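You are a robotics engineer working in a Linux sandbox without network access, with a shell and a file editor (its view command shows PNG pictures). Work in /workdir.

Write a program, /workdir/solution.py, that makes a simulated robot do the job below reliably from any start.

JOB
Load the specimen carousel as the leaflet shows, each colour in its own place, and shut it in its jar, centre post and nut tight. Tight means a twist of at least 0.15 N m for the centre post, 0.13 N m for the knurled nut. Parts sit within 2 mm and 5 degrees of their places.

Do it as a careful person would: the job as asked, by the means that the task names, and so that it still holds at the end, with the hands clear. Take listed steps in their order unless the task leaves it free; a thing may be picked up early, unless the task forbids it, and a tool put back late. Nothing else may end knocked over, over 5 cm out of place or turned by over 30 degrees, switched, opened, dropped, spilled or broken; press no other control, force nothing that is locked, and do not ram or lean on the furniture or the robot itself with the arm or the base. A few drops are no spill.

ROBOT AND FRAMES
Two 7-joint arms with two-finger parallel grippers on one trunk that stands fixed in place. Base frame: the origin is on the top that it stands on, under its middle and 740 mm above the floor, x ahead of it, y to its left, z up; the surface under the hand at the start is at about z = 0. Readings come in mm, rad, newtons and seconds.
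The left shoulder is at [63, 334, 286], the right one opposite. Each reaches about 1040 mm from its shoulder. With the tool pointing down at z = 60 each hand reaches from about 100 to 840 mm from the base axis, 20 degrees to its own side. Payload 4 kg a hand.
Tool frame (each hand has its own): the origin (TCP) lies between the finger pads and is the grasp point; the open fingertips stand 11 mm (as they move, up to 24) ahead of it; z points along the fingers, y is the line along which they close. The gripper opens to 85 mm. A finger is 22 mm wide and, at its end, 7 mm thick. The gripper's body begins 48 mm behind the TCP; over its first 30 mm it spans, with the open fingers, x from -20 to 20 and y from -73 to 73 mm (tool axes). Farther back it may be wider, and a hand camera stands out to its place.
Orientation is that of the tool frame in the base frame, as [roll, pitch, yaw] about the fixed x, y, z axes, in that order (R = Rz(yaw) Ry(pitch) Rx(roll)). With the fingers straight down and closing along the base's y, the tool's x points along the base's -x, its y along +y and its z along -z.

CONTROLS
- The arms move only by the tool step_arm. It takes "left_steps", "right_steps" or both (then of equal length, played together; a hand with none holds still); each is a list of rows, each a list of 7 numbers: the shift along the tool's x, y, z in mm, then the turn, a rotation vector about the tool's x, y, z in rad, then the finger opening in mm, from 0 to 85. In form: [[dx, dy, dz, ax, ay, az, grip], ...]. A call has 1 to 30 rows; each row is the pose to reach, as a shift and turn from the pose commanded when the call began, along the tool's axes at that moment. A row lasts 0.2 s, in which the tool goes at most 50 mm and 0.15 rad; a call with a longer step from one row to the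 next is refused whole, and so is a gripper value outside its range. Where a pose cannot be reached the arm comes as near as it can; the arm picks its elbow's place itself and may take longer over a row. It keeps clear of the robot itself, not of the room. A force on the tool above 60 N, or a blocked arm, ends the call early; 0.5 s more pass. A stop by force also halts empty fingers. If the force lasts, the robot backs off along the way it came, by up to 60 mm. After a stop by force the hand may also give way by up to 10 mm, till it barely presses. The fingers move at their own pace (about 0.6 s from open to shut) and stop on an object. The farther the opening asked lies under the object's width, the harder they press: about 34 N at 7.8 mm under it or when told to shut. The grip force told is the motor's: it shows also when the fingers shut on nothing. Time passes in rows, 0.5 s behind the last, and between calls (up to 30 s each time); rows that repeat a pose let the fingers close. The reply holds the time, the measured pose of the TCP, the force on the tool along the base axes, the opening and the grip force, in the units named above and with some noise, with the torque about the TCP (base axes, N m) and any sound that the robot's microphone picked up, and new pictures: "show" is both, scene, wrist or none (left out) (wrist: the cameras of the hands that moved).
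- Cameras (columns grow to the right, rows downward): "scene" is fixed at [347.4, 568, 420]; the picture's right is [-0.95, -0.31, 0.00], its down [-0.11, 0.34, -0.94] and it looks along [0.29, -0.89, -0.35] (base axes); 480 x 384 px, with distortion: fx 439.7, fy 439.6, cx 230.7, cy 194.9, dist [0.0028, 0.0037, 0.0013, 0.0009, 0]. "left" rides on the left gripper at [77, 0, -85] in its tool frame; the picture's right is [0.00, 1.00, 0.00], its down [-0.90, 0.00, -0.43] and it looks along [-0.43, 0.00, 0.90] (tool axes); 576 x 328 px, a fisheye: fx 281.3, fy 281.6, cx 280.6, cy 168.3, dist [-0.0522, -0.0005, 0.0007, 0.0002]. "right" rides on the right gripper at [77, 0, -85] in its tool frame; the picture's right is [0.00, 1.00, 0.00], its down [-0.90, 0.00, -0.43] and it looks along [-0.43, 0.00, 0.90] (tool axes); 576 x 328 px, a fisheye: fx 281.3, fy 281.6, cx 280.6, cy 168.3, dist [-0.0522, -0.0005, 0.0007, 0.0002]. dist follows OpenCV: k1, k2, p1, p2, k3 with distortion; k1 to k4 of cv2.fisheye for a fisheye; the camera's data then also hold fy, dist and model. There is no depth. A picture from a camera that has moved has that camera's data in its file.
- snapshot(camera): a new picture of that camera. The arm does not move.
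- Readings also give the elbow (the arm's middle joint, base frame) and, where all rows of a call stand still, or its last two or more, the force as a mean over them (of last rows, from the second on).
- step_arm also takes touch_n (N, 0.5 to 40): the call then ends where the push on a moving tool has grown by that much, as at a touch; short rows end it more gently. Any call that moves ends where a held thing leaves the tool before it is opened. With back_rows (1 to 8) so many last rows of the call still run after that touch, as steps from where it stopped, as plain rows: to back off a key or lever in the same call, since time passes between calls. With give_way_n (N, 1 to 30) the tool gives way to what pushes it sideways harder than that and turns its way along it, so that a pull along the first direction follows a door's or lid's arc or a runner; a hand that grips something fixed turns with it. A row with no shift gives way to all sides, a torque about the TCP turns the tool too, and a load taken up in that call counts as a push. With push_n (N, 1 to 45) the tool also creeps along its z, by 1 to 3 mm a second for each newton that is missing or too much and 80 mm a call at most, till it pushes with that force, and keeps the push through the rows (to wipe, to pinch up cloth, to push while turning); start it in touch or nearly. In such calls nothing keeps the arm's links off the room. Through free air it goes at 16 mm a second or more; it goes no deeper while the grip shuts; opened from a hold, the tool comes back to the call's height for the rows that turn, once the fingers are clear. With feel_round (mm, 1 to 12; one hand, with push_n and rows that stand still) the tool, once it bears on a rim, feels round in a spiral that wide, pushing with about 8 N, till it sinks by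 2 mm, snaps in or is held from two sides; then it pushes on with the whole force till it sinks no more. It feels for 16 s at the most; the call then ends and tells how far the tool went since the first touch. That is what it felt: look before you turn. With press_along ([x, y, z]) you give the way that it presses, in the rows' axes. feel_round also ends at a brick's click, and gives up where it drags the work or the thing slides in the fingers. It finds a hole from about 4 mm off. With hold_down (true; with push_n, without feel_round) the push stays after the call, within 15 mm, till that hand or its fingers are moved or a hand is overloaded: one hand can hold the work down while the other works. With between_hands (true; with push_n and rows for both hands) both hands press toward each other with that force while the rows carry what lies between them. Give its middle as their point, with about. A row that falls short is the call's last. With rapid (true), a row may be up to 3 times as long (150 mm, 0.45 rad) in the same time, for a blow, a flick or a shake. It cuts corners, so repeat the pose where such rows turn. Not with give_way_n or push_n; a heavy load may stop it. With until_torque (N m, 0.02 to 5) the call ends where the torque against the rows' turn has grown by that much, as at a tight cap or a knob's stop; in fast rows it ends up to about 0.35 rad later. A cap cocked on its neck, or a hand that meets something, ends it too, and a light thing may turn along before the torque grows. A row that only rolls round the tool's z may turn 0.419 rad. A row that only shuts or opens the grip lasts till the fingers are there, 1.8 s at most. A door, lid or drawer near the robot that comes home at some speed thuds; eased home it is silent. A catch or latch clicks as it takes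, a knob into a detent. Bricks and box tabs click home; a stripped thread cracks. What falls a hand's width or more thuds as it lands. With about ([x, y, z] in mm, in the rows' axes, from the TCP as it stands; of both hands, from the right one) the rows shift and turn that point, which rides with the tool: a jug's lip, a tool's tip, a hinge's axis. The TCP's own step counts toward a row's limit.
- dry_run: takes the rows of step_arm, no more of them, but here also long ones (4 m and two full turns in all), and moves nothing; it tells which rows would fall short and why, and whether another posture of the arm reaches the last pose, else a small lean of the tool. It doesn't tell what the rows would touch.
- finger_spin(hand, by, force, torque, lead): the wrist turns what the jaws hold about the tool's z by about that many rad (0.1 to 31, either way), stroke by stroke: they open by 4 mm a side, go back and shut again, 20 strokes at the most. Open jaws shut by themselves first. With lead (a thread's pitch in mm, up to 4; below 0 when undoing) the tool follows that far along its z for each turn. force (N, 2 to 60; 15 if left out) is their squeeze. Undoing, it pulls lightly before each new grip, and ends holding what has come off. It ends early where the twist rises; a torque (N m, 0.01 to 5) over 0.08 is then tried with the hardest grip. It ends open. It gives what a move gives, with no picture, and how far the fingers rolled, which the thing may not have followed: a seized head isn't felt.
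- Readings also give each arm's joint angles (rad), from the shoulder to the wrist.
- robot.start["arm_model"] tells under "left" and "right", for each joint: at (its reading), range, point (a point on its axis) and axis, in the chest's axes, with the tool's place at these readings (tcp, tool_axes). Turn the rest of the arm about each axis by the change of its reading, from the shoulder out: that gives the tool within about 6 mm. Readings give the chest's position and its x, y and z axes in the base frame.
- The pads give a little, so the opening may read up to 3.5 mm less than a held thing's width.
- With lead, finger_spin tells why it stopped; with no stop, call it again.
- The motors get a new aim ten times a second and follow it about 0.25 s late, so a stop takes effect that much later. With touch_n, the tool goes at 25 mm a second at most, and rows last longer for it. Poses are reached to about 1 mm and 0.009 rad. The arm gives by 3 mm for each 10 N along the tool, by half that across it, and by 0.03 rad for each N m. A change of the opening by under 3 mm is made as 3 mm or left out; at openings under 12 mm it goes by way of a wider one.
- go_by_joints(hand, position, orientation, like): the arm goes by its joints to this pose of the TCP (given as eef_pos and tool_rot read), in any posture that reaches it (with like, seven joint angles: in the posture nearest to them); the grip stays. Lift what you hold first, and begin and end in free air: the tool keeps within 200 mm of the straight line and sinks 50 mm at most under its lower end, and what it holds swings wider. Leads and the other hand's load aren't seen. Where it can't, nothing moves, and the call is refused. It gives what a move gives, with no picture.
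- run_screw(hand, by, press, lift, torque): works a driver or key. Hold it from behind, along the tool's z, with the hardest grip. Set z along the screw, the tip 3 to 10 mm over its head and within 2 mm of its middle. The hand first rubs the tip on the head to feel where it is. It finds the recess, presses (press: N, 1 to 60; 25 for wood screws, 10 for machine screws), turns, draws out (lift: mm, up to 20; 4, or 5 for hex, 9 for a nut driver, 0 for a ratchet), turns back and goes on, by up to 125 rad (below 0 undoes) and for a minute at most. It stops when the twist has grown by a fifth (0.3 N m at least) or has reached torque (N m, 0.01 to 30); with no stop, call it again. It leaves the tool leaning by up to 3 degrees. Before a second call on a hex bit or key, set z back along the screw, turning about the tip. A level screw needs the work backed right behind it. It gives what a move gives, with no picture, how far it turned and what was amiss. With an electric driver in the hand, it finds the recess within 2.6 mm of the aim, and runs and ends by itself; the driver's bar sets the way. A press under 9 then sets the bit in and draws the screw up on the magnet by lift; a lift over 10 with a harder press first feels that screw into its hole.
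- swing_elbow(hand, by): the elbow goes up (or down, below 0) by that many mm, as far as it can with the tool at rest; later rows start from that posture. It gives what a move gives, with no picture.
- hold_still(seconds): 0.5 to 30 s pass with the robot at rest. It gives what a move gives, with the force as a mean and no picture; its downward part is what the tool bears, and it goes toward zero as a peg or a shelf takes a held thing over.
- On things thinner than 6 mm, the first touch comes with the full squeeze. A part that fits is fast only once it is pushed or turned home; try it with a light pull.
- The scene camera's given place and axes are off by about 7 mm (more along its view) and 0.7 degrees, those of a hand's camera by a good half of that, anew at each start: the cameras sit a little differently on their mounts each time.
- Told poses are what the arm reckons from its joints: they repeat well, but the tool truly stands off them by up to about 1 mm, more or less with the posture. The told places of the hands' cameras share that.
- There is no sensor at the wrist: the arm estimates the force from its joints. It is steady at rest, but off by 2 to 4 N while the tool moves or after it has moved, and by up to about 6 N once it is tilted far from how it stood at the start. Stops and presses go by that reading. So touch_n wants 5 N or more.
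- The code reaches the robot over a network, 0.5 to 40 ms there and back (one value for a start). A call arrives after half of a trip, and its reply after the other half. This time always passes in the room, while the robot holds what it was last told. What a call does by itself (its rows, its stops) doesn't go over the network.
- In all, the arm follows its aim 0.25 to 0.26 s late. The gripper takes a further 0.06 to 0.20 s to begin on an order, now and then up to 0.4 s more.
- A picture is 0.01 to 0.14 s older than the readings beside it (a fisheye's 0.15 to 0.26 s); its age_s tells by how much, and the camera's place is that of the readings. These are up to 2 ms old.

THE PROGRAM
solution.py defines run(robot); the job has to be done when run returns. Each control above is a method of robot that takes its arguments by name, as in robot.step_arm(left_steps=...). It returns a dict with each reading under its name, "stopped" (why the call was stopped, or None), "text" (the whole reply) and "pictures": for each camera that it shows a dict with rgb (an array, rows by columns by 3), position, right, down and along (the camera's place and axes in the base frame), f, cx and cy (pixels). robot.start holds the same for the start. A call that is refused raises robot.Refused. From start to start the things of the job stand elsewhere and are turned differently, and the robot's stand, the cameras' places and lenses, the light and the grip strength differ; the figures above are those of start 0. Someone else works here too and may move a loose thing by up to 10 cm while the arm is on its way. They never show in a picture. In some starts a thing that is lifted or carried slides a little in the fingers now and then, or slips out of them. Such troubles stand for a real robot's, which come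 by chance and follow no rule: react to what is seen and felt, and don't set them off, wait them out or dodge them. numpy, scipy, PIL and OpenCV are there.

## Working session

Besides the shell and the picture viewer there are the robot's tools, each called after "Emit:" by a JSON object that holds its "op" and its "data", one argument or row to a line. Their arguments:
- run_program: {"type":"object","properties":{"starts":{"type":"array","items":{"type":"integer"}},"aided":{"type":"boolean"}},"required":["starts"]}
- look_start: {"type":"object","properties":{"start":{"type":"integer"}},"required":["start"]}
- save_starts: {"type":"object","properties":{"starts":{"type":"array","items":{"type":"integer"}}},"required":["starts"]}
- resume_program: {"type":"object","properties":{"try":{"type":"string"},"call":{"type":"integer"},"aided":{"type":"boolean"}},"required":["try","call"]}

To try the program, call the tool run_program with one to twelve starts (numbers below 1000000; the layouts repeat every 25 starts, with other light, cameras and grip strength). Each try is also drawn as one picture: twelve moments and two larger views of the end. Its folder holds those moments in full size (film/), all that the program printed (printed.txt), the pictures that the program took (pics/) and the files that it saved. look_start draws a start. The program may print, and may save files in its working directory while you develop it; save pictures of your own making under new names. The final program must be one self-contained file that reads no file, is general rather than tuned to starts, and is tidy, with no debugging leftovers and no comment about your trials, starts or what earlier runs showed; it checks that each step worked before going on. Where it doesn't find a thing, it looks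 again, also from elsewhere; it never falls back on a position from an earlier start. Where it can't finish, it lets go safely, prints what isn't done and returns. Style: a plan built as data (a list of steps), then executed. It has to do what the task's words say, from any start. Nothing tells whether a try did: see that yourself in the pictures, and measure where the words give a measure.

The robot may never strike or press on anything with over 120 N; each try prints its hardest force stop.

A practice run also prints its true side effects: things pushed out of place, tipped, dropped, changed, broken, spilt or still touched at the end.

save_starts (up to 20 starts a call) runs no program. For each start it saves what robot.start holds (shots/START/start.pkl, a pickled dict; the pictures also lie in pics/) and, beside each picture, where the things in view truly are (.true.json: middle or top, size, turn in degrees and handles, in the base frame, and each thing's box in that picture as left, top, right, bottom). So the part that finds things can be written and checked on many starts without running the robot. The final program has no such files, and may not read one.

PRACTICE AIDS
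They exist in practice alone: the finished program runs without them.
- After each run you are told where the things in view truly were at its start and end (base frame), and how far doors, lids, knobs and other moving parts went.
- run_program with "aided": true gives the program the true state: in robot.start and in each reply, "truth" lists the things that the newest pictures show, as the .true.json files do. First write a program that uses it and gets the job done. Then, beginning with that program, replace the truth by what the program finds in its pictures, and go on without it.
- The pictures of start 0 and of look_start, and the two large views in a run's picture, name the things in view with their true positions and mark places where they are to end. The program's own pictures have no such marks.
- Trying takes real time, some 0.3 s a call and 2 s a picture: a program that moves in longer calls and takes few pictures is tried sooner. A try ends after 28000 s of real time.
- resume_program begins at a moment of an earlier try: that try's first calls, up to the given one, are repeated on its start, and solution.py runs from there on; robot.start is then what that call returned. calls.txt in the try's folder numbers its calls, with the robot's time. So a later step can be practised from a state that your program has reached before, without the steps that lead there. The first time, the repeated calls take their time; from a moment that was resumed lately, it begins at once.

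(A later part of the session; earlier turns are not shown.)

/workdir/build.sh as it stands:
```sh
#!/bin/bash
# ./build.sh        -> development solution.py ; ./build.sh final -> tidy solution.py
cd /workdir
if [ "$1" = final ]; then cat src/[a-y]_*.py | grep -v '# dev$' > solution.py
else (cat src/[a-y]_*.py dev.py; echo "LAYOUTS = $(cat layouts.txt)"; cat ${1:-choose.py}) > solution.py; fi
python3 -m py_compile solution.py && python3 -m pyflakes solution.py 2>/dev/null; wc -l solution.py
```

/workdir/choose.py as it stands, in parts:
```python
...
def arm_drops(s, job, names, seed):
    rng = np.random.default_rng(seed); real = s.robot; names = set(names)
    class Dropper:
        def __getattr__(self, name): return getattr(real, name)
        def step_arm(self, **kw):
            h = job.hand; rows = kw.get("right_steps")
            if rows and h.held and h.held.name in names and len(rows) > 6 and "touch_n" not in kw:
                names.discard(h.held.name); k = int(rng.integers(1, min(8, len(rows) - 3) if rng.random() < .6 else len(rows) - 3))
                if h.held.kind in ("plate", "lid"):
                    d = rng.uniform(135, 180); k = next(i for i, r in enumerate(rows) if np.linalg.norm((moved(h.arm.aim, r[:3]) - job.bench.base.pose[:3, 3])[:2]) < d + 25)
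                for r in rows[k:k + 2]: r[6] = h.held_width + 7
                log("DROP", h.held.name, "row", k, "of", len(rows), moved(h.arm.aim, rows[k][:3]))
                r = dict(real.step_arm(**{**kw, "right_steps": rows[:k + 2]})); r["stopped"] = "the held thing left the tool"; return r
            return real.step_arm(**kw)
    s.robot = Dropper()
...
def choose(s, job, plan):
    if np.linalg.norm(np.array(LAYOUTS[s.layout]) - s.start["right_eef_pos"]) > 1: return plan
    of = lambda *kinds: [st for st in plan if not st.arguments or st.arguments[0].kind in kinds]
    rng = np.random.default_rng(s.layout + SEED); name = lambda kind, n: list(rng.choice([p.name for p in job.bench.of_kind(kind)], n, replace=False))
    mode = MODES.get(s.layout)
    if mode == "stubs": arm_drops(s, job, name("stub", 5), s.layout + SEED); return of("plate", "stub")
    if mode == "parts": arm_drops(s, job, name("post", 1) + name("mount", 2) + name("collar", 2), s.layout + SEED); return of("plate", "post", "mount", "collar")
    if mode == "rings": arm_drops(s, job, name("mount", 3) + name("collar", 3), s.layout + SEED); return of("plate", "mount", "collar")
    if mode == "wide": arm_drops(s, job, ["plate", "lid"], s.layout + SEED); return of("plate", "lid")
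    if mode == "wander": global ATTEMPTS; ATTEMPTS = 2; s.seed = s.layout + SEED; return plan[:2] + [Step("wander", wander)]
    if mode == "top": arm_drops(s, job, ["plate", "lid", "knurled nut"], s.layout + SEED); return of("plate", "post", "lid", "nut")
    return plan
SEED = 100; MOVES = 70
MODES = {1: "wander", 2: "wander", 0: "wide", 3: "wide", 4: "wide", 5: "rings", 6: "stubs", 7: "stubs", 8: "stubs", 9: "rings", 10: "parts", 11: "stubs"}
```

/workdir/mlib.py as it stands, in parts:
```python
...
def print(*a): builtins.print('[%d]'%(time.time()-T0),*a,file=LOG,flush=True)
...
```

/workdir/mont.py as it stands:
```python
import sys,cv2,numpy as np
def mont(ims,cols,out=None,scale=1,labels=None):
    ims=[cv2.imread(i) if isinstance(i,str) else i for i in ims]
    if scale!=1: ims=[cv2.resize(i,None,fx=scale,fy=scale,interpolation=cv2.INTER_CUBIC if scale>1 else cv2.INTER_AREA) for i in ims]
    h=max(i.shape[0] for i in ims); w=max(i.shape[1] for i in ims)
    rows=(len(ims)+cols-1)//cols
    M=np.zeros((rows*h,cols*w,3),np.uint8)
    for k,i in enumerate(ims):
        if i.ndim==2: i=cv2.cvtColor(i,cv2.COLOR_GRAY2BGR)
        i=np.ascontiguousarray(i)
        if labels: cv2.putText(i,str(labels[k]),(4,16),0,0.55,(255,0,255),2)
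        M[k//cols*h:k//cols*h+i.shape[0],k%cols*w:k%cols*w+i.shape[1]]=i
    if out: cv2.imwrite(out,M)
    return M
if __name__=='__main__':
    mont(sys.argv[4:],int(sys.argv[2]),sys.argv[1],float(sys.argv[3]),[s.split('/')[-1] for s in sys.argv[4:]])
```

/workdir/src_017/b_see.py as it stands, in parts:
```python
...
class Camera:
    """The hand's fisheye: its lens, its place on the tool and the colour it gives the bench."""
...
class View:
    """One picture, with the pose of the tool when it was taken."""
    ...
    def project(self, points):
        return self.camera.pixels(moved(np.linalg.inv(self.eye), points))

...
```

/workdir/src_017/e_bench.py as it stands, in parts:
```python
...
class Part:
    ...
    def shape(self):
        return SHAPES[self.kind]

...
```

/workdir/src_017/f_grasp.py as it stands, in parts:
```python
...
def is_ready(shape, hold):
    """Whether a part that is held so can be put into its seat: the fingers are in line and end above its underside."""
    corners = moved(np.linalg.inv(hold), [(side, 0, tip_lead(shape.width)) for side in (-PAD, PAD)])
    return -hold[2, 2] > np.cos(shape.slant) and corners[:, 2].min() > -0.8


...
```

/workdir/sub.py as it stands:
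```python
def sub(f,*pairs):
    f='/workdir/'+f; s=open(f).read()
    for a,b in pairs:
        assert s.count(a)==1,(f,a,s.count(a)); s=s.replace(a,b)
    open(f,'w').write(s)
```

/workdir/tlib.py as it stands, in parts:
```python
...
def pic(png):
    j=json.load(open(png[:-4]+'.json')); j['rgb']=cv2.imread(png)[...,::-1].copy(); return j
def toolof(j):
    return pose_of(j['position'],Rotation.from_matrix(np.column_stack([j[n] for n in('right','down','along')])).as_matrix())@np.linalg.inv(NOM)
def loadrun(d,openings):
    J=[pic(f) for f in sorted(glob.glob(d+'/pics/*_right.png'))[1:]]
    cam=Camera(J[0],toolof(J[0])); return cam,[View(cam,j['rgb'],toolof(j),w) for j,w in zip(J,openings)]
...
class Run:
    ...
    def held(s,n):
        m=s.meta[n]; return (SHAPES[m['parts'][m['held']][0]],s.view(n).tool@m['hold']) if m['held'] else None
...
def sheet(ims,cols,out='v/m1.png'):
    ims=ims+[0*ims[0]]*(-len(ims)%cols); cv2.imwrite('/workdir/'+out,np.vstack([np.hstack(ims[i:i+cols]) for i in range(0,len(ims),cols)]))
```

Emit:
{"op": "run_program", "data": {
  "starts": [512,513,514,515,516,517,518,519,520,521,522,523]
}}

```text
start 512: the program ran to its end; ended at 806 s after 201 calls; force stops 0; side effects: none; picture: runs/017_start512/film.png
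truly, at the start (base frame, mm): jar base middle [576.0, -335.0, 28.0], turned 140.0 degrees; carousel plate middle [291.0, -153.0, 12.0], turned 132.0 degrees; small mount middle [807.0, -415.0, 10.0], turned 151.0 degrees; grounding collar middle [920.0, -419.0, 5.0], turned 154.0 degrees; small mount middle [756.0, -254.0, 10.0], turned 161.0 degrees; grounding collar middle [875.0, -353.0, 5.0], turned 145.0 degrees; small mount middle [868.0, -452.0, 10.0], turned 120.0 degrees; grounding collar middle [814.0, -293.0, 5.0], turned 104.0 degrees; pin stub middle [472.0, -47.0, 13.0], turned 140.0 degrees; pin stub middle [503.0, -10.0, 13.0], turned 140.0 degrees; pin stub middle [399.0, 15.0, 13.0], turned 140.0 degrees; pin stub middle [430.0, 52.0, 13.0], turned 140.0 degrees; pin stub middle [576.0, -73.0, 13.0], turned 140.0 degrees; pin stub middle [508.0, -78.0, 13.0], turned 140.0 degrees; pin stub middle [466.0, 21.0, 13.0], turned 140.0 degrees; pin stub middle [435.0, -16.0, 13.0], turned 140.0 degrees
truly, at the end (base frame, mm): jar base middle [576.0, -335.0, 28.0], turned 140.0 degrees; carousel plate middle [576.0, -335.0, 32.0], turned 140.0 degrees; small mount middle [555.0, -361.0, 33.0], turned 153.0 degrees; grounding collar middle [565.0, -303.0, 39.0], turned 116.0 degrees; small mount middle [610.0, -341.0, 33.0], turned 154.0 degrees; grounding collar middle [555.0, -361.0, 39.0], turned 172.0 degrees; small mount middle [565.0, -303.0, 33.0], turned 81.0 degrees; grounding collar middle [611.0, -341.0, 39.0], turned 102.0 degrees; pin stub middle [534.0, -386.0, 31.0], turned 148.0 degrees; pin stub middle [513.0, -351.0, 31.0], turned 98.0 degrees; pin stub middle [515.0, -310.0, 31.0], turned 96.0 degrees; pin stub middle [541.0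, -279.0, 31.0], turned 60.0 degrees; pin stub middle [581.0, -269.0, 31.0], turned 150.0 degrees; pin stub middle [619.0, -285.0, 31.0], turned 115.0 degrees; pin stub middle [641.0, -319.0, 31.0], turned 110.0 degrees; pin stub middle [638.0, -360.0, 31.0], turned 78.0 degrees
The carousel is loaded and shut in its jar.

start 513: the program ran to its end; ended at 803 s after 192 calls; force stops 0; side effects: none; picture: runs/017_start513/film.png
truly, at the start (base frame, mm): jar base middle [570.0, -380.0, 28.0], turned 145.0 degrees; carousel plate middle [350.0, -147.0, 12.0], turned 155.0 degrees; small mount middle [852.0, -366.0, 10.0], turned 97.0 degrees; grounding collar middle [945.0, -434.0, 5.0], turned 95.0 degrees; small mount middle [718.0, -275.0, 10.0], turned 157.0 degrees; grounding collar middle [761.0, -301.0, 5.0], turned 140.0 degrees; small mount middle [866.0, -501.0, 10.0], turned 139.0 degrees; grounding collar middle [742.0, -213.0, 5.0], turned 161.0 degrees; pin stub middle [494.0, -83.0, 13.0], turned 132.0 degrees; pin stub middle [530.0, -50.0, 13.0], turned 132.0 degrees; pin stub middle [430.0, -12.0, 13.0], turned 132.0 degrees; pin stub middle [465.0, 21.0, 13.0], turned 132.0 degrees; pin stub middle [594.0, -121.0, 13.0], turned 132.0 degrees; pin stub middle [527.0, -118.0, 13.0], turned 132.0 degrees; pin stub middle [498.0, -15.0, 13.0], turned 132.0 degrees; pin stub middle [462.0, -47.0, 13.0], turned 132.0 degrees
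truly, at the end (base frame, mm): jar base middle [569.0, -381.0, 28.0], turned 146.0 degrees; carousel plate middle [569.0, -381.0, 32.0], turned 146.0 degrees; small mount middle [551.0, -409.0, 33.0], turned 131.0 degrees; grounding collar middle [551.0, -409.0, 39.0], turned 144.0 degrees; small mount middle [604.0, -384.0, 33.0], turned 146.0 degrees; grounding collar middle [604.0, -384.0, 39.0], turned 131.0 degrees; small mount middle [555.0, -351.0, 33.0], turned 109.0 degrees; grounding collar middle [555.0, -351.0, 39.0], turned 109.0 degrees; pin stub middle [532.0, -436.0, 31.0], turned 150.0 degrees; pin stub middle [507.0, -403.0, 31.0], turned 92.0 degrees; pin stub middle [506.0, -363.0, 31.0], turned 88.0 degrees; pin stub middle [529.0, -329.0, 31.0], turned 72.0 degrees; pin stub middle [568.0, -315.0, 31.0], turned 153.0 degrees; pin stub middle [606.0, -327.0, 31.0], turned 108.0 degrees; pin stub middle [632.0, -359.0, 31.0], turned 114.0 degrees; pin stub middle [633.0, -399.0, 31.0], turned 80.0 degrees
The carousel is loaded and shut in its jar.

start 514: the program ran to its end; ended at 784 s after 187 calls; force stops 0; side effects: none; picture: runs/017_start514/film.png
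truly, at the start (base frame, mm): jar base middle [576.0, -322.0, 28.0], turned 135.0 degrees; carousel plate middle [324.0, -134.0, 12.0], turned 167.0 degrees; small mount middle [736.0, -392.0, 10.0], turned 126.0 degrees; grounding collar middle [930.0, -473.0, 5.0], turned 146.0 degrees; small mount middle [655.0, -431.0, 10.0], turned 109.0 degrees; grounding collar middle [877.0, -351.0, 5.0], turned 154.0 degrees; small mount middle [902.0, -430.0, 10.0], turned 128.0 degrees; grounding collar middle [788.0, -271.0, 5.0], turned 118.0 degrees; pin stub middle [466.0, -40.0, 13.0], turned 133.0 degrees; pin stub middle [501.0, -8.0, 13.0], turned 133.0 degrees; pin stub middle [400.0, 30.0, 13.0], turned 133.0 degrees; pin stub middle [435.0, 63.0, 13.0], turned 133.0 degrees; pin stub middle [566.0, -78.0, 13.0], turned 133.0 degrees; pin stub middle [498.0, -75.0, 13.0], turned 133.0 degrees; pin stub middle [468.0, 28.0, 13.0], turned 133.0 degrees; pin stub middle [433.0, -5.0, 13.0], turned 133.0 degrees
truly, at the end (base frame, mm): jar base middle [576.0, -322.0, 28.0], turned 135.0 degrees; carousel plate middle [575.0, -322.0, 32.0], turned 135.0 degrees; small mount middle [551.0, -346.0, 33.0], turned 149.0 degrees; grounding collar middle [551.0, -346.0, 39.0], turned 164.0 degrees; small mount middle [609.0, -330.0, 33.0], turned 118.0 degrees; grounding collar middle [609.0, -330.0, 39.0], turned 157.0 degrees; small mount middle [566.0, -289.0, 33.0], turned 100.0 degrees; grounding collar middle [566.0, -288.0, 39.0], turned 66.0 degrees; pin stub middle [529.0, -369.0, 31.0], turned 135.0 degrees; pin stub middle [510.0, -333.0, 31.0], turned 97.0 degrees; pin stub middle [516.0, -292.0, 31.0], turned 91.0 degrees; pin stub middle [545.0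, -263.0, 31.0], turned 44.0 degrees; pin stub middle [585.0, -256.0, 31.0], turned 134.0 degrees; pin stub middle [622.0, -275.0, 31.0], turned 108.0 degrees; pin stub middle [641.0, -311.0, 31.0], turned 94.0 degrees; pin stub middle [634.0, -351.0, 31.0], turned 70.0 degrees
The carousel is loaded and shut in its jar.

start 515: the program ran to its end; ended at 794 s after 200 calls; force stops 0; side effects: none; picture: runs/017_start515/film.png
truly, at the start (base frame, mm): jar base middle [538.0, -351.0, 28.0], turned 128.0 degrees; carousel plate middle [330.0, -151.0, 12.0], turned 131.0 degrees; small mount middle [843.0, -398.0, 10.0], turned 129.0 degrees; grounding collar middle [921.0, -479.0, 5.0], turned 115.0 degrees; small mount middle [693.0, -402.0, 10.0], turned 152.0 degrees; grounding collar middle [865.0, -347.0, 5.0], turned 155.0 degrees; small mount middle [918.0, -398.0, 10.0], turned 128.0 degrees; grounding collar middle [757.0, -277.0, 5.0], turned 140.0 degrees; pin stub middle [439.0, -39.0, 13.0], turned 115.0 degrees; pin stub middle [482.0, -18.0, 13.0], turned 115.0 degrees; pin stub middle [398.0, 48.0, 13.0], turned 115.0 degrees; pin stub middle [441.0, 68.0, 13.0], turned 115.0 degrees; pin stub middle [523.0, -105.0, 13.0], turned 115.0 degrees; pin stub middle [459.0, -82.0, 13.0], turned 115.0 degrees; pin stub middle [462.0, 25.0, 13.0], turned 115.0 degrees; pin stub middle [418.0, 4.0, 13.0], turned 115.0 degrees
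truly, at the end (base frame, mm): jar base middle [538.0, -352.0, 28.0], turned 128.0 degrees; carousel plate middle [538.0, -351.0, 32.0], turned 128.0 degrees; small mount middle [511.0, -373.0, 33.0], turned 148.0 degrees; grounding collar middle [511.0, -373.0, 39.0], turned 160.0 degrees; small mount middle [570.0, -364.0, 33.0], turned 155.0 degrees; grounding collar middle [570.0, -363.0, 39.0], turned 153.0 degrees; small mount middle [533.0, -317.0, 33.0], turned 74.0 degrees; grounding collar middle [533.0, -317.0, 39.0], turned 77.0 degrees; pin stub middle [486.0, -392.0, 31.0], turned 110.0 degrees; pin stub middle [472.0, -353.0, 31.0], turned 76.0 degrees; pin stub middle [484.0, -314.0, 31.0], turned 70.0 degrees; pin stub middle [515.0, -289.0, 31.0], turned 25.0 degrees; pin stub middle [556.0, -287.0, 31.0], turned 102.0 degrees; pin stub middle [590.0, -310.0, 31.0], turned 86.0 degrees; pin stub middle [604.0, -348.0, 31.0], turned 73.0 degrees; pin stub middle [593.0, -388.0, 31.0], turned 37.0 degrees
The carousel is loaded and shut in its jar.

start 516: the program ran to its end; ended at 818 s after 214 calls; force stops 0; side effects: none; picture: runs/017_start516/film.png
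truly, at the start (base frame, mm): jar base middle [586.0, -350.0, 28.0], turned 140.0 degrees; carousel plate middle [319.0, -130.0, 12.0], turned 160.0 degrees; small mount middle [825.0, -423.0, 10.0], turned 147.0 degrees; grounding collar middle [941.0, -411.0, 5.0], turned 125.0 degrees; small mount middle [778.0, -275.0, 10.0], turned 132.0 degrees; grounding collar middle [861.0, -364.0, 5.0], turned 151.0 degrees; small mount middle [872.0, -457.0, 10.0], turned 160.0 degrees; grounding collar middle [817.0, -319.0, 5.0], turned 135.0 degrees; pin stub middle [533.0, -80.0, 13.0], turned 142.0 degrees; pin stub middle [562.0, -42.0, 13.0], turned 142.0 degrees; pin stub middle [456.0, -21.0, 13.0], turned 142.0 degrees; pin stub middle [486.0, 17.0, 13.0], turned 142.0 degrees; pin stub middle [638.0, -100.0, 13.0], turned 142.0 degrees; pin stub middle [571.0, -109.0, 13.0], turned 142.0 degrees; pin stub middle [524.0, -12.0, 13.0], turned 142.0 degrees; pin stub middle [494.0, -50.0, 13.0], turned 142.0 degrees
truly, at the end (base frame, mm): jar base middle [586.0, -350.0, 28.0], turned 140.0 degrees; carousel plate middle [586.0, -350.0, 32.0], turned 140.0 degrees; small mount middle [565.0, -376.0, 33.0], turned 175.0 degrees; grounding collar middle [565.0, -376.0, 39.0], turned 136.0 degrees; small mount middle [620.0, -356.0, 33.0], turned 125.0 degrees; grounding collar middle [620.0, -356.0, 39.0], turned 152.0 degrees; small mount middle [575.0, -318.0, 33.0], turned 120.0 degrees; grounding collar middle [575.0, -319.0, 39.0], turned 86.0 degrees; pin stub middle [543.0, -401.0, 31.0], turned 156.0 degrees; pin stub middle [522.0, -366.0, 31.0], turned 107.0 degrees; pin stub middle [525.0, -326.0, 31.0], turned 105.0 degrees; pin stub middle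 [551.0, -294.0, 31.0], turned 67.0 degrees; pin stub middle [591.0, -284.0, 31.0], turned 156.0 degrees; pin stub middle [629.0, -300.0, 31.0], turned 112.0 degrees; pin stub middle [651.0, -334.0, 31.0], turned 117.0 degrees; pin stub middle [648.0, -375.0, 31.0], turned 84.0 degrees
The carousel is loaded and shut in its jar.

start 517: the program ran to its end; ended at 760 s after 197 calls; force stops 0; side effects: none; picture: runs/017_start517/film.png
truly, at the start (base frame, mm): jar base middle [582.0, -377.0, 28.0], turned 144.0 degrees; carousel plate middle [368.0, -176.0, 12.0], turned 157.0 degrees; small mount middle [822.0, -286.0, 10.0], turned 148.0 degrees; grounding collar middle [942.0, -460.0, 5.0], turned 128.0 degrees; small mount middle [703.0, -292.0, 10.0], turned 139.0 degrees; grounding collar middle [863.0, -354.0, 5.0], turned 127.0 degrees; small mount middle [911.0, -423.0, 10.0], turned 137.0 degrees; grounding collar middle [754.0, -239.0, 5.0], turned 123.0 degrees; pin stub middle [498.0, -68.0, 13.0], turned 140.0 degrees; pin stub middle [529.0, -31.0, 13.0], turned 140.0 degrees; pin stub middle [424.0, -6.0, 13.0], turned 140.0 degrees; pin stub middle [455.0, 31.0, 13.0], turned 140.0 degrees; pin stub middle [602.0, -93.0, 13.0], turned 140.0 degrees; pin stub middle [534.0, -99.0, 13.0], turned 140.0 degrees; pin stub middle [492.0, 0.0, 13.0], turned 140.0 degrees; pin stub middle [461.0, -37.0, 13.0], turned 140.0 degrees
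truly, at the end (base frame, mm): jar base middle [582.0, -377.0, 28.0], turned 144.0 degrees; carousel plate middle [582.0, -377.0, 32.0], turned 144.0 degrees; small mount middle [563.0, -404.0, 33.0], turned 167.0 degrees; grounding collar middle [617.0, -381.0, 39.0], turned 71.0 degrees; small mount middle [617.0, -381.0, 33.0], turned 130.0 degrees; grounding collar middle [563.0, -404.0, 39.0], turned 151.0 degrees; small mount middle [569.0, -346.0, 33.0], turned 110.0 degrees; grounding collar middle [570.0, -346.0, 39.0], turned 74.0 degrees; pin stub middle [543.0, -430.0, 31.0], turned 157.0 degrees; pin stub middle [519.0, -397.0, 31.0], turned 99.0 degrees; pin stub middle [520.0, -356.0, 31.0], turned 95.0 degrees; pin stub middle [545.0, -323.0, 31.0], turned 69.0 degrees; pin stub middle [583.0, -311.0, 31.0], turned 158.0 degrees; pin stub middle [622.0, -324.0, 31.0], turned 116.0 degrees; pin stub middle [646.0, -357.0, 31.0], turned 110.0 degrees; pin stub middle [645.0, -398.0, 31.0], turned 87.0 degrees
The carousel is loaded and shut in its jar.

start 518: the program ran to its end; ended at 783 s after 199 calls; force stops 0; side effects: none; picture: runs/017_start518/film.png
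truly, at the start (base frame, mm): jar base middle [528.0, -326.0, 28.0], turned 131.0 degrees; carousel plate middle [349.0, -160.0, 12.0], turned 170.0 degrees; small mount middle [839.0, -417.0, 10.0], turned 138.0 degrees; grounding collar middle [904.0, -425.0, 5.0], turned 120.0 degrees; small mount middle [742.0, -338.0, 10.0], turned 136.0 degrees; grounding collar middle [860.0, -365.0, 5.0], turned 112.0 degrees; small mount middle [862.0, -551.0, 10.0], turned 150.0 degrees; grounding collar middle [794.0, -302.0, 5.0], turned 108.0 degrees; pin stub middle [509.0, -39.0, 13.0], turned 132.0 degrees; pin stub middle [544.0, -6.0, 13.0], turned 132.0 degrees; pin stub middle [444.0, 32.0, 13.0], turned 132.0 degrees; pin stub middle [479.0, 65.0, 13.0], turned 132.0 degrees; pin stub middle [609.0, -77.0, 13.0], turned 132.0 degrees; pin stub middle [541.0, -74.0, 13.0], turned 132.0 degrees; pin stub middle [512.0, 29.0, 13.0], turned 132.0 degrees; pin stub middle [476.0, -3.0, 13.0], turned 132.0 degrees
truly, at the end (base frame, mm): jar base middle [528.0, -326.0, 28.0], turned 131.0 degrees; carousel plate middle [528.0, -326.0, 32.0], turned 131.0 degrees; small mount middle [502.0, -349.0, 33.0], turned 172.0 degrees; grounding collar middle [520.0, -292.0, 39.0], turned -18.0 degrees; small mount middle [560.0, -337.0, 33.0], turned 106.0 degrees; grounding collar middle [560.0, -337.0, 39.0], turned 144.0 degrees; small mount middle [521.0, -292.0, 33.0], turned 128.0 degrees; grounding collar middle [502.0, -349.0, 39.0], turned 123.0 degrees; pin stub middle [478.0, -370.0, 31.0], turned 134.0 degrees; pin stub middle [461.0, -332.0, 31.0], turned 98.0 degrees; pin stub middle [471.0, -292.0, 31.0], turned 94.0 degrees; pin stub middle [502.0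, -265.0, 31.0], turned 47.0 degrees; pin stub middle [543.0, -262.0, 31.0], turned 135.0 degrees; pin stub middle [577.0, -282.0, 31.0], turned 109.0 degrees; pin stub middle [593.0, -320.0, 31.0], turned 96.0 degrees; pin stub middle [584.0, -359.0, 31.0], turned 60.0 degrees
The carousel is loaded and shut in its jar.

start 519: the program ran to its end; ended at 857 s after 218 calls; force stops 0; side effects: none; picture: runs/017_start519/film.png
truly, at the start (base frame, mm): jar base middle [572.0, -380.0, 28.0], turned 127.0 degrees; carousel plate middle [379.0, -192.0, 12.0], turned 164.0 degrees; small mount middle [810.0, -400.0, 10.0], turned 119.0 degrees; grounding collar middle [904.0, -529.0, 5.0], turned 146.0 degrees; small mount middle [708.0, -288.0, 10.0], turned 135.0 degrees; grounding collar middle [871.0, -337.0, 5.0], turned 138.0 degrees; small mount middle [869.0, -483.0, 10.0], turned 127.0 degrees; grounding collar middle [785.0, -302.0, 5.0], turned 145.0 degrees; pin stub middle [484.0, -60.0, 13.0], turned 127.0 degrees; pin stub middle [522.0, -31.0, 13.0], turned 127.0 degrees; pin stub middle [426.0, 17.0, 13.0], turned 127.0 degrees; pin stub middle [464.0, 46.0, 13.0], turned 127.0 degrees; pin stub middle [580.0, -107.0, 13.0], turned 127.0 degrees; pin stub middle [513.0, -98.0, 13.0], turned 127.0 degrees; pin stub middle [493.0, 8.0, 13.0], turned 127.0 degrees; pin stub middle [455.0, -21.0, 13.0], turned 127.0 degrees
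truly, at the end (base frame, mm): jar base middle [572.0, -379.0, 28.0], turned 128.0 degrees; carousel plate middle [572.0, -379.0, 32.0], turned 127.0 degrees; small mount middle [545.0, -400.0, 33.0], turned 97.0 degrees; grounding collar middle [604.0, -392.0, 39.0], turned 113.0 degrees; small mount middle [604.0, -392.0, 33.0], turned 125.0 degrees; grounding collar middle [545.0, -400.0, 39.0], turned 149.0 degrees; small mount middle [567.0, -346.0, 33.0], turned 68.0 degrees; grounding collar middle [567.0, -346.0, 39.0], turned 83.0 degrees; pin stub middle [520.0, -419.0, 31.0], turned 125.0 degrees; pin stub middle [506.0, -380.0, 31.0], turned 88.0 degrees; pin stub middle [517.0, -341.0, 31.0], turned 82.0 degrees; pin stub middle [550.0, -316.0, 31.0], turned 35.0 degrees; pin stub middle [591.0, -316.0, 31.0], turned 125.0 degrees; pin stub middle [624.0, -339.0, 31.0], turned 99.0 degrees; pin stub middle [638.0, -377.0, 31.0], turned 84.0 degrees; pin stub middle [627.0, -416.0, 31.0], turned 50.0 degrees
put the plate in its place: the plate slipped out of the fingers
put the black mount's collar in its place: the black mount's collar slipped out of the fingers
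The carousel is loaded and shut in its jar.

start 520: the program ran to its end; ended at 798 s after 210 calls; force stops 0; side effects: none; picture: runs/017_start520/film.png
truly, at the start (base frame, mm): jar base middle [571.0, -375.0, 28.0], turned 148.0 degrees; carousel plate middle [319.0, -117.0, 12.0], turned 160.0 degrees; small mount middle [802.0, -315.0, 10.0], turned 142.0 degrees; grounding collar middle [947.0, -419.0, 5.0], turned 157.0 degrees; small mount middle [751.0, -350.0, 10.0], turned 118.0 degrees; grounding collar middle [878.0, -378.0, 5.0], turned 149.0 degrees; small mount middle [892.0, -445.0, 10.0], turned 130.0 degrees; grounding collar middle [796.0, -250.0, 5.0], turned 128.0 degrees; pin stub middle [541.0, -71.0, 13.0], turned 134.0 degrees; pin stub middle [575.0, -37.0, 13.0], turned 134.0 degrees; pin stub middle [474.0, -2.0, 13.0], turned 134.0 degrees; pin stub middle [508.0, 32.0, 13.0], turned 134.0 degrees; pin stub middle [642.0, -106.0, 13.0], turned 134.0 degrees; pin stub middle [574.0, -105.0, 13.0], turned 134.0 degrees; pin stub middle [542.0, -3.0, 13.0], turned 134.0 degrees; pin stub middle [507.0, -36.0, 13.0], turned 134.0 degrees
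truly, at the end (base frame, mm): jar base middle [571.0, -375.0, 28.0], turned 148.0 degrees; carousel plate middle [571.0, -375.0, 32.0], turned 148.0 degrees; small mount middle [553.0, -404.0, 33.0], turned 171.0 degrees; grounding collar middle [553.0, -404.0, 39.0], turned -135.0 degrees; small mount middle [605.0, -376.0, 33.0], turned 115.0 degrees; grounding collar middle [606.0, -376.0, 39.0], turned 148.0 degrees; small mount middle [555.0, -345.0, 33.0], turned 116.0 degrees; grounding collar middle [555.0, -345.0, 39.0], turned 96.0 degrees; pin stub middle [536.0, -431.0, 31.0], turned 153.0 degrees; pin stub middle [510.0, -400.0, 31.0], turned 96.0 degrees; pin stub middle [507.0, -359.0, 31.0], turned 92.0 degrees; pin stub middle [529.0, -325.0, 31.0], turned 76.0 degrees; pin stub middle [567.0, -309.0, 31.0], turned 155.0 degrees; pin stub middle [606.0, -319.0, 31.0], turned 111.0 degrees; pin stub middle [632.0, -350.0, 31.0], turned 118.0 degrees; pin stub middle [635.0, -391.0, 31.0], turned 85.0 degrees
put the plate in its place: the plate slipped out of the fingers
The carousel is loaded and shut in its jar.

start 521: the program ran to its end; ended at 815 s after 207 calls; force stops 0; side effects: none; picture: runs/017_start521/film.png
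truly, at the start (base frame, mm): jar base middle [556.0, -365.0, 28.0], turned 134.0 degrees; carousel plate middle [318.0, -123.0, 12.0], turned 160.0 degrees; small mount middle [850.0, -317.0, 10.0], turned 146.0 degrees; grounding collar middle [911.0, -482.0, 5.0], turned 169.0 degrees; small mount middle [706.0, -400.0, 10.0], turned 125.0 degrees; grounding collar middle [865.0, -375.0, 5.0], turned 162.0 degrees; small mount middle [923.0, -391.0, 10.0], turned 131.0 degrees; grounding collar middle [794.0, -278.0, 5.0], turned 160.0 degrees; pin stub middle [525.0, -63.0, 13.0], turned 131.0 degrees; pin stub middle [561.0, -32.0, 13.0], turned 131.0 degrees; pin stub middle [462.0, 9.0, 13.0], turned 131.0 degrees; pin stub middle [498.0, 41.0, 13.0], turned 131.0 degrees; pin stub middle [625.0, -104.0, 13.0], turned 131.0 degrees; pin stub middle [557.0, -99.0, 13.0], turned 131.0 degrees; pin stub middle [530.0, 5.0, 13.0], turned 131.0 degrees; pin stub middle [494.0, -27.0, 13.0], turned 131.0 degrees
truly, at the end (base frame, mm): jar base middle [556.0, -365.0, 28.0], turned 134.0 degrees; carousel plate middle [556.0, -365.0, 32.0], turned 134.0 degrees; small mount middle [532.0, -388.0, 33.0], turned 159.0 degrees; grounding collar middle [590.0, -375.0, 39.0], turned -172.0 degrees; small mount middle [590.0, -375.0, 33.0], turned 127.0 degrees; grounding collar middle [549.0, -332.0, 39.0], turned 116.0 degrees; small mount middle [549.0, -332.0, 33.0], turned 86.0 degrees; grounding collar middle [533.0, -389.0, 39.0], turned 170.0 degrees; pin stub middle [509.0, -411.0, 31.0], turned 141.0 degrees; pin stub middle [491.0, -374.0, 31.0], turned 94.0 degrees; pin stub middle [499.0, -333.0, 31.0], turned 90.0 degrees; pin stub middle [528.0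, -305.0, 31.0], turned 54.0 degrees; pin stub middle [569.0, -300.0, 31.0], turned 141.0 degrees; pin stub middle [605.0, -319.0, 31.0], turned 97.0 degrees; pin stub middle [622.0, -356.0, 31.0], turned 93.0 degrees; pin stub middle [615.0, -396.0, 31.0], turned 71.0 degrees
The carousel is loaded and shut in its jar.

start 522: the program ran to its end; ended at 733 s after 181 calls; force stops 0; side effects: none; picture: runs/017_start522/film.png
truly, at the start (base frame, mm): jar base middle [558.0, -361.0, 28.0], turned 135.0 degrees; carousel plate middle [311.0, -133.0, 12.0], turned 150.0 degrees; small mount middle [693.0, -442.0, 10.0], turned 107.0 degrees; grounding collar middle [921.0, -400.0, 5.0], turned 154.0 degrees; small mount middle [741.0, -401.0, 10.0], turned 152.0 degrees; grounding collar middle [788.0, -269.0, 5.0], turned 157.0 degrees; small mount middle [782.0, -344.0, 10.0], turned 104.0 degrees; grounding collar middle [674.0, -295.0, 5.0], turned 130.0 degrees; pin stub middle [512.0, -64.0, 13.0], turned 125.0 degrees; pin stub middle [552.0, -36.0, 13.0], turned 125.0 degrees; pin stub middle [457.0, 15.0, 13.0], turned 125.0 degrees; pin stub middle [496.0, 43.0, 13.0], turned 125.0 degrees; pin stub middle [607.0, -114.0, 13.0], turned 125.0 degrees; pin stub middle [540.0, -103.0, 13.0], turned 125.0 degrees; pin stub middle [524.0, 3.0, 13.0], turned 125.0 degrees; pin stub middle [485.0, -24.0, 13.0], turned 125.0 degrees
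truly, at the end (base frame, mm): jar base middle [558.0, -361.0, 28.0], turned 135.0 degrees; carousel plate middle [558.0, -361.0, 32.0], turned 135.0 degrees; small mount middle [534.0, -385.0, 33.0], turned 140.0 degrees; grounding collar middle [592.0, -370.0, 39.0], turned 158.0 degrees; small mount middle [591.0, -370.0, 33.0], turned 154.0 degrees; grounding collar middle [549.0, -327.0, 39.0], turned 102.0 degrees; small mount middle [549.0, -328.0, 33.0], turned 55.0 degrees; grounding collar middle [533.0, -384.0, 39.0], turned 141.0 degrees; pin stub middle [511.0, -407.0, 31.0], turned 125.0 degrees; pin stub middle [493.0, -371.0, 31.0], turned 89.0 degrees; pin stub middle [500.0, -330.0, 31.0], turned 80.0 degrees; pin stub middle [529.0, -301.0, 31.0], turned 48.0 degrees; pin stub middle [569.0, -295.0, 31.0], turned 135.0 degrees; pin stub middle [605.0, -314.0, 31.0], turned 95.0 degrees; pin stub middle [624.0, -351.0, 31.0], turned 96.0 degrees; pin stub middle [616.0, -391.0, 31.0], turned 53.0 degrees
The carousel is loaded and shut in its jar.

start 523: the program ran to its end; ended at 783 s after 200 calls; force stops 0; side effects: none; picture: runs/017_start523/film.png
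truly, at the start (base frame, mm): jar base middle [564.0, -360.0, 28.0], turned 120.0 degrees; carousel plate middle [347.0, -132.0, 12.0], turned 138.0 degrees; small mount middle [842.0, -391.0, 10.0], turned 146.0 degrees; grounding collar middle [933.0, -401.0, 5.0], turned 156.0 degrees; small mount middle [770.0, -309.0, 10.0], turned 125.0 degrees; grounding collar middle [902.0, -359.0, 5.0], turned 138.0 degrees; small mount middle [885.0, -495.0, 10.0], turned 117.0 degrees; grounding collar middle [750.0, -242.0, 5.0], turned 152.0 degrees; pin stub middle [511.0, -60.0, 13.0], turned 135.0 degrees; pin stub middle [545.0, -26.0, 13.0], turned 135.0 degrees; pin stub middle [443.0, 8.0, 13.0], turned 135.0 degrees; pin stub middle [477.0, 42.0, 13.0], turned 135.0 degrees; pin stub middle [613.0, -93.0, 13.0], turned 135.0 degrees; pin stub middle [545.0, -93.0, 13.0], turned 135.0 degrees; pin stub middle [511.0, 8.0, 13.0], turned 135.0 degrees; pin stub middle [477.0, -26.0, 13.0], turned 135.0 degrees
truly, at the end (base frame, mm): jar base middle [564.0, -360.0, 28.0], turned 120.0 degrees; carousel plate middle [565.0, -359.0, 32.0], turned 120.0 degrees; small mount middle [536.0, -377.0, 33.0], turned 153.0 degrees; grounding collar middle [535.0, -377.0, 39.0], turned 142.0 degrees; small mount middle [595.0, -377.0, 33.0], turned 118.0 degrees; grounding collar middle [595.0, -377.0, 39.0], turned 145.0 degrees; small mount middle [565.0, -325.0, 33.0], turned -151.0 degrees; grounding collar middle [565.0, -325.0, 39.0], turned -154.0 degrees; pin stub middle [508.0, -393.0, 31.0], turned 127.0 degrees; pin stub middle [499.0, -353.0, 31.0], turned 99.0 degrees; pin stub middle [516.0, -315.0, 31.0], turned 96.0 degrees; pin stub middle [551.0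, -295.0, 31.0], turned 39.0 degrees; pin stub middle [592.0, -299.0, 31.0], turned 113.0 degrees; pin stub middle [622.0, -326.0, 31.0], turned 110.0 degrees; pin stub middle [631.0, -366.0, 31.0], turned 97.0 degrees; pin stub middle [614.0, -404.0, 31.0], turned 52.0 degrees
The carousel is loaded and shut in its jar.
```

```bash
cd /workdir; ls runs/017_start512 runs/017_start512/film | head -40; for d in runs/017_*; do echo "$(basename $d) spins: $(grep -E ' fing\[' $d/log.txt | sed -E 's/.*fingers rolled: *(-?[0-9.]+).*/\1/' | tr '\n' ' ') | $(grep -o -E 'torque asked|at about [0-9.]+' $d/log.txt | tr '\n' ',') | $(grep -E '\] (pressed|felt)' $d/log.txt | sed -E 's/\[[0-9]+\] (.)[a-z]+ \[.* +(-?[0-9.]+) *\]/\1\2/' | tr '\n' ' ')"; done | cut -c1-250
```

```text
runs/017_start512:
calls.txt
film
film.png
log.txt
meta.pkl
pics
printed.txt
solution.py

runs/017_start512/film:
00_0s.png
01_21s.png
02_58s.png
03_75s.png
04_152s.png
05_263s.png
06_329s.png
07_391s.png
08_460s.png
09_547s.png
10_687s.png
11_806s.png
017_start512 spins: 16.057 12.689 16.057 12.566 8.762  | torque asked,torque asked, | p-0.86 
017_start513 spins: 16.057 9.983 3.351 16.057 12.566 8.762  | at about 0.17,torque asked,torque asked, | p-0.33 p-0.46 p-0.86 
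017_start514 spins: 16.057 12.566 3.281 16.057 12.566 8.762  | torque asked,torque asked, | 
017_start515 spins: 16.232 8.954 16.232 12.566 8.744  | torque asked,torque asked, | p3.99 f-1.01 p-0.14 p-0.57 
017_start516 spins: 16.057 8.866 16.057 12.566 12.566 0.035  | torque asked,torque asked, | p-1.15 p-1.24 p-0.03 
017_start517 spins: 16.057 8.866 16.057 15.708 5.62  | torque asked,torque asked, | p-0.16 p-0.34 
017_start518 spins: 16.232 8.866 16.232 12.566 8.762  | torque asked,torque asked, | 
017_start519 spins: 16.057 10.402 0.017 16.057 12.566 10.996  | torque asked,torque asked, | p1.35 p1.21 
017_start520 spins: 16.057 8.884 16.057 12.566 8.762  | torque asked,torque asked, | p6.06 f-0.74 p-0.83 p0.03 
017_start521 spins: 16.057 10.437 16.057 12.566 8.762  | torque asked,torque asked, | p4.28 f-1.82 p-0.28 p2.68 f-1.22 
017_start522 spins: 16.057 8.936 16.057 12.566 8.744  | torque asked,torque asked, | p-0.08 
017_start523 spins: 16.057 9.076 16.057 12.566 8.762  | torque asked,torque asked, | p-1.07 p-1.38 p-2.19 p-0.74 
```

```bash
cd /workdir && python3 - <<'E'
import cv2,glob,numpy as np
F=sorted(glob.glob('runs/017_*/film.png')); im=cv2.imread(F[0]); print(im.shape)
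ims=[]
for f in F:
    im=cv2.imread(f); H,W=im.shape[:2]
    ims.append(im)
cv2.imwrite('v/m2.png',cv2.resize(ims[7],None,fx=1400/W,fy=1400/W,interpolation=cv2.INTER_AREA))
E
grep -E ' fing\[' runs/017_start519/log.txt | sed -E 's/q=\[[^]]*\]//' | cut -c1-420
```

```text
(1000, 1280, 3)
[691]   #34 fing[0] {'by': 18, 'force': 15, 'torque': 0.24, 'lead': np.float64(1.25)} t=169.3 p=[571.5, -379.4, 75.6] rot=[3.137, 0.009, 2.698] F=[0.7, 0.8, 0.2] Tz=0.02 w=30.7/0  fingers rolled: 16.057 strokes: 6
[1023]   #35 fing[0] {'by': 18, 'force': 15, 'torque': 0.24, 'lead': np.float64(1.25)} t=239.5 p=[571.3, -379.8, 74.6] rot=[-3.14, 0.001, -1.608] F=[0.6, 0.0, -0.3] Tz=0.10 w=30.4/0  fingers rolled: 10.402 strokes: 7
[1097]   #36 fing[0] {'by': 18, 'force': 15, 'torque': 0.24, 'lead': np.float64(1.25)} t=250.7 p=[571.4, -379.4, 74.5] rot=[3.142, 0.003, -1.677] F=[0.2, 0.8, 0.1] Tz=0.03 w=29.4/0  fingers rolled: 0.017 strokes: 2 stopped: the twist at the wrist rose to the torque asked for
[3932]   #212 fing[0] {'by': 18, 'force': 15, 'torque': 0.20800000000000002, 'lead': np.float64(1.0)} t=725.7 p=[571.3, -379.4, 114.8] rot=[-3.133, 0.009, 2.7] F=[1.1, 0.5, -0.5] Tz=-0.05 w=47.1/0  fingers rolled: 16.057 strokes: 6
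[4457]   #213 fing[0] {'by': 18, 'force': 15, 'torque': 0.20800000000000002, 'lead': np.float64(1.0)} t=785.6 p=[572.0, -379.7, 113.3] rot=[-3.138, 0.002, 2.697] F=[0.2, 0.0, -0.3] Tz=-0.01 w=47.1/0  fingers rolled: 12.566 strokes: 5
[5020]   #214 fing[0] {'by': 18, 'force': 15, 'torque': 0.20800000000000002, 'lead': np.float64(1.0)} t=852.1 p=[571.6, -380.3, 112.4] rot=[3.131, -0.011, -1.431] F=[0.7, 0.4, -0.4] Tz=-0.17 w=47.1/0  fingers rolled: 10.996 strokes: 6 stopped: the twist at the wrist rose to the torque asked for
```

View /workdir/v/m2.png

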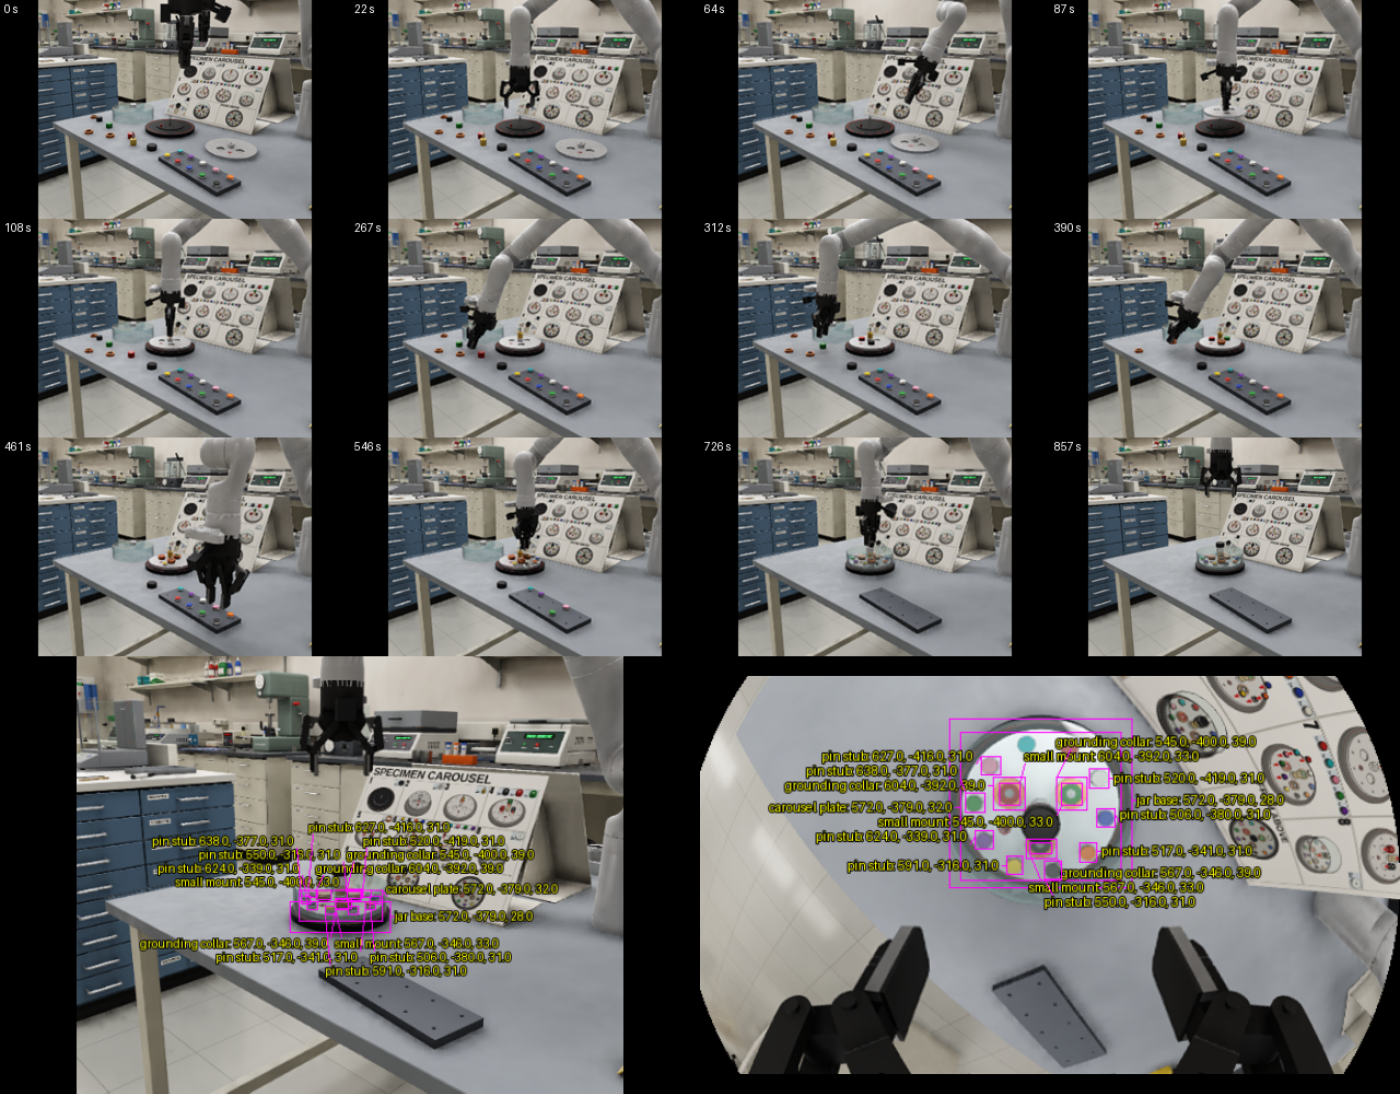

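```bash
cd /workdir && cat > ends.py <<'E'
import cv2,glob,sys,numpy as np
from tlib import *
ims=[]
for d in sorted(glob.glob('runs/%s_*'%sys.argv[1])):
    F=sorted(glob.glob(d+'/pics/*_right.png'),key=lambda f:int(f.split('/')[-1].split('_')[0])); j=pic(F[-1]); cam=Camera(j,toolof(j)); v=View(cam,j['rgb'],toolof(j),40)
    c=v.project(np.array([[*toolof(j)[:2,3],40.]]))[0]; h=85
    im=cv2.warpAffine(j['rgb'][...,::-1].copy(),np.float32([[1,0,h-c[0]],[0,1,h-c[1]]]),(2*h,2*h)); im=cv2.resize(im,None,fx=2,fy=2,interpolation=cv2.INTER_CUBIC)
    cv2.putText(im,d.split('start')[1],(4,16),0,.6,(255,0,255),2); ims.append(im)
sheet(ims,4)
E
python3 ends.py 017
```

```text
(no output)
```

View /workdir/v/m1.png

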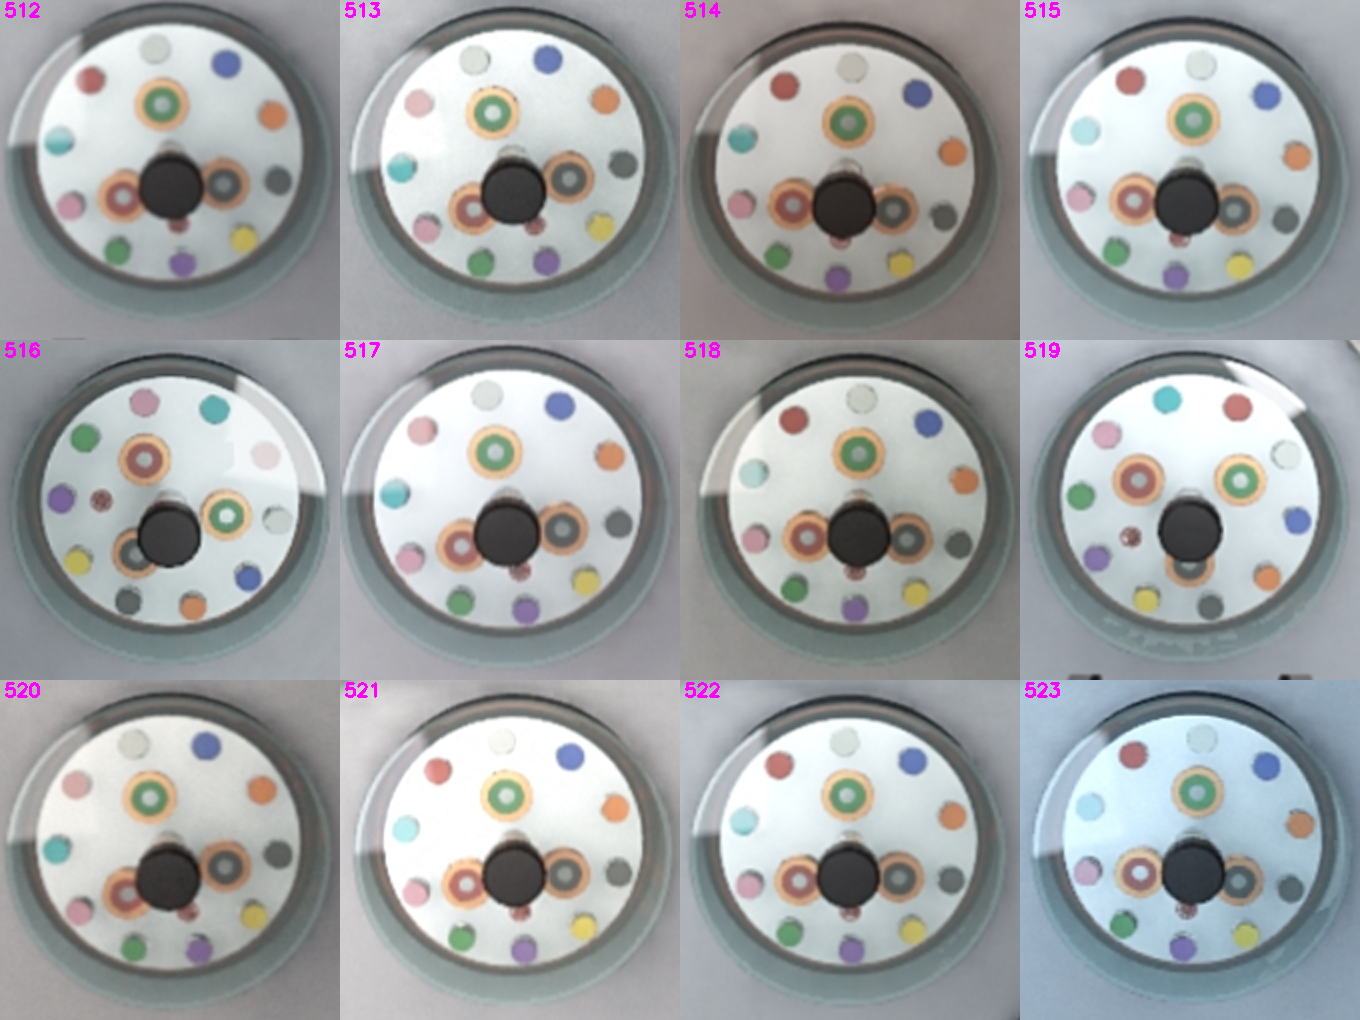

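```bash
cd /workdir && python3 - <<'E'
from sub import sub
sub('choose.py',
('names = set(names)','names = list(names)'),
('names.discard(h.held.name); k =','names.remove(h.held.name); k ='),
('''h.held.name in names and len(rows) > 6 and "touch_n" not in kw:''','''h.held.name in names and len(rows) > 6 and "touch_n" not in kw and is_ready(h.held.shape, h.hold):'''),
('''    if mode == "top":''','''    if mode == "nut": arm_drops(s, job, ["centre post"] * 2 + ["knurled nut"] * 3, s.layout + SEED); return of("plate", "post", "lid", "nut")
    if mode == "top":'''),
('SEED = 100','SEED = 200'),
('MODES = {1: "wander", 2: "wander", 0: "wide", 3: "wide", 4: "wide", 5: "rings", 6: "stubs", 7: "stubs", 8: "stubs", 9: "rings", 10: "parts", 11: "stubs"}',
 'MODES = {12: "nut", 13: "nut", 14: "nut", 15: "nut", 16: "top", 17: "stubs", 18: "stubs", 19: "stubs", 20: "rings", 21: "rings", 22: "parts", 24: "stubs"}'))
E
./build.sh choose.py
```

```text
1909 solution.py
```

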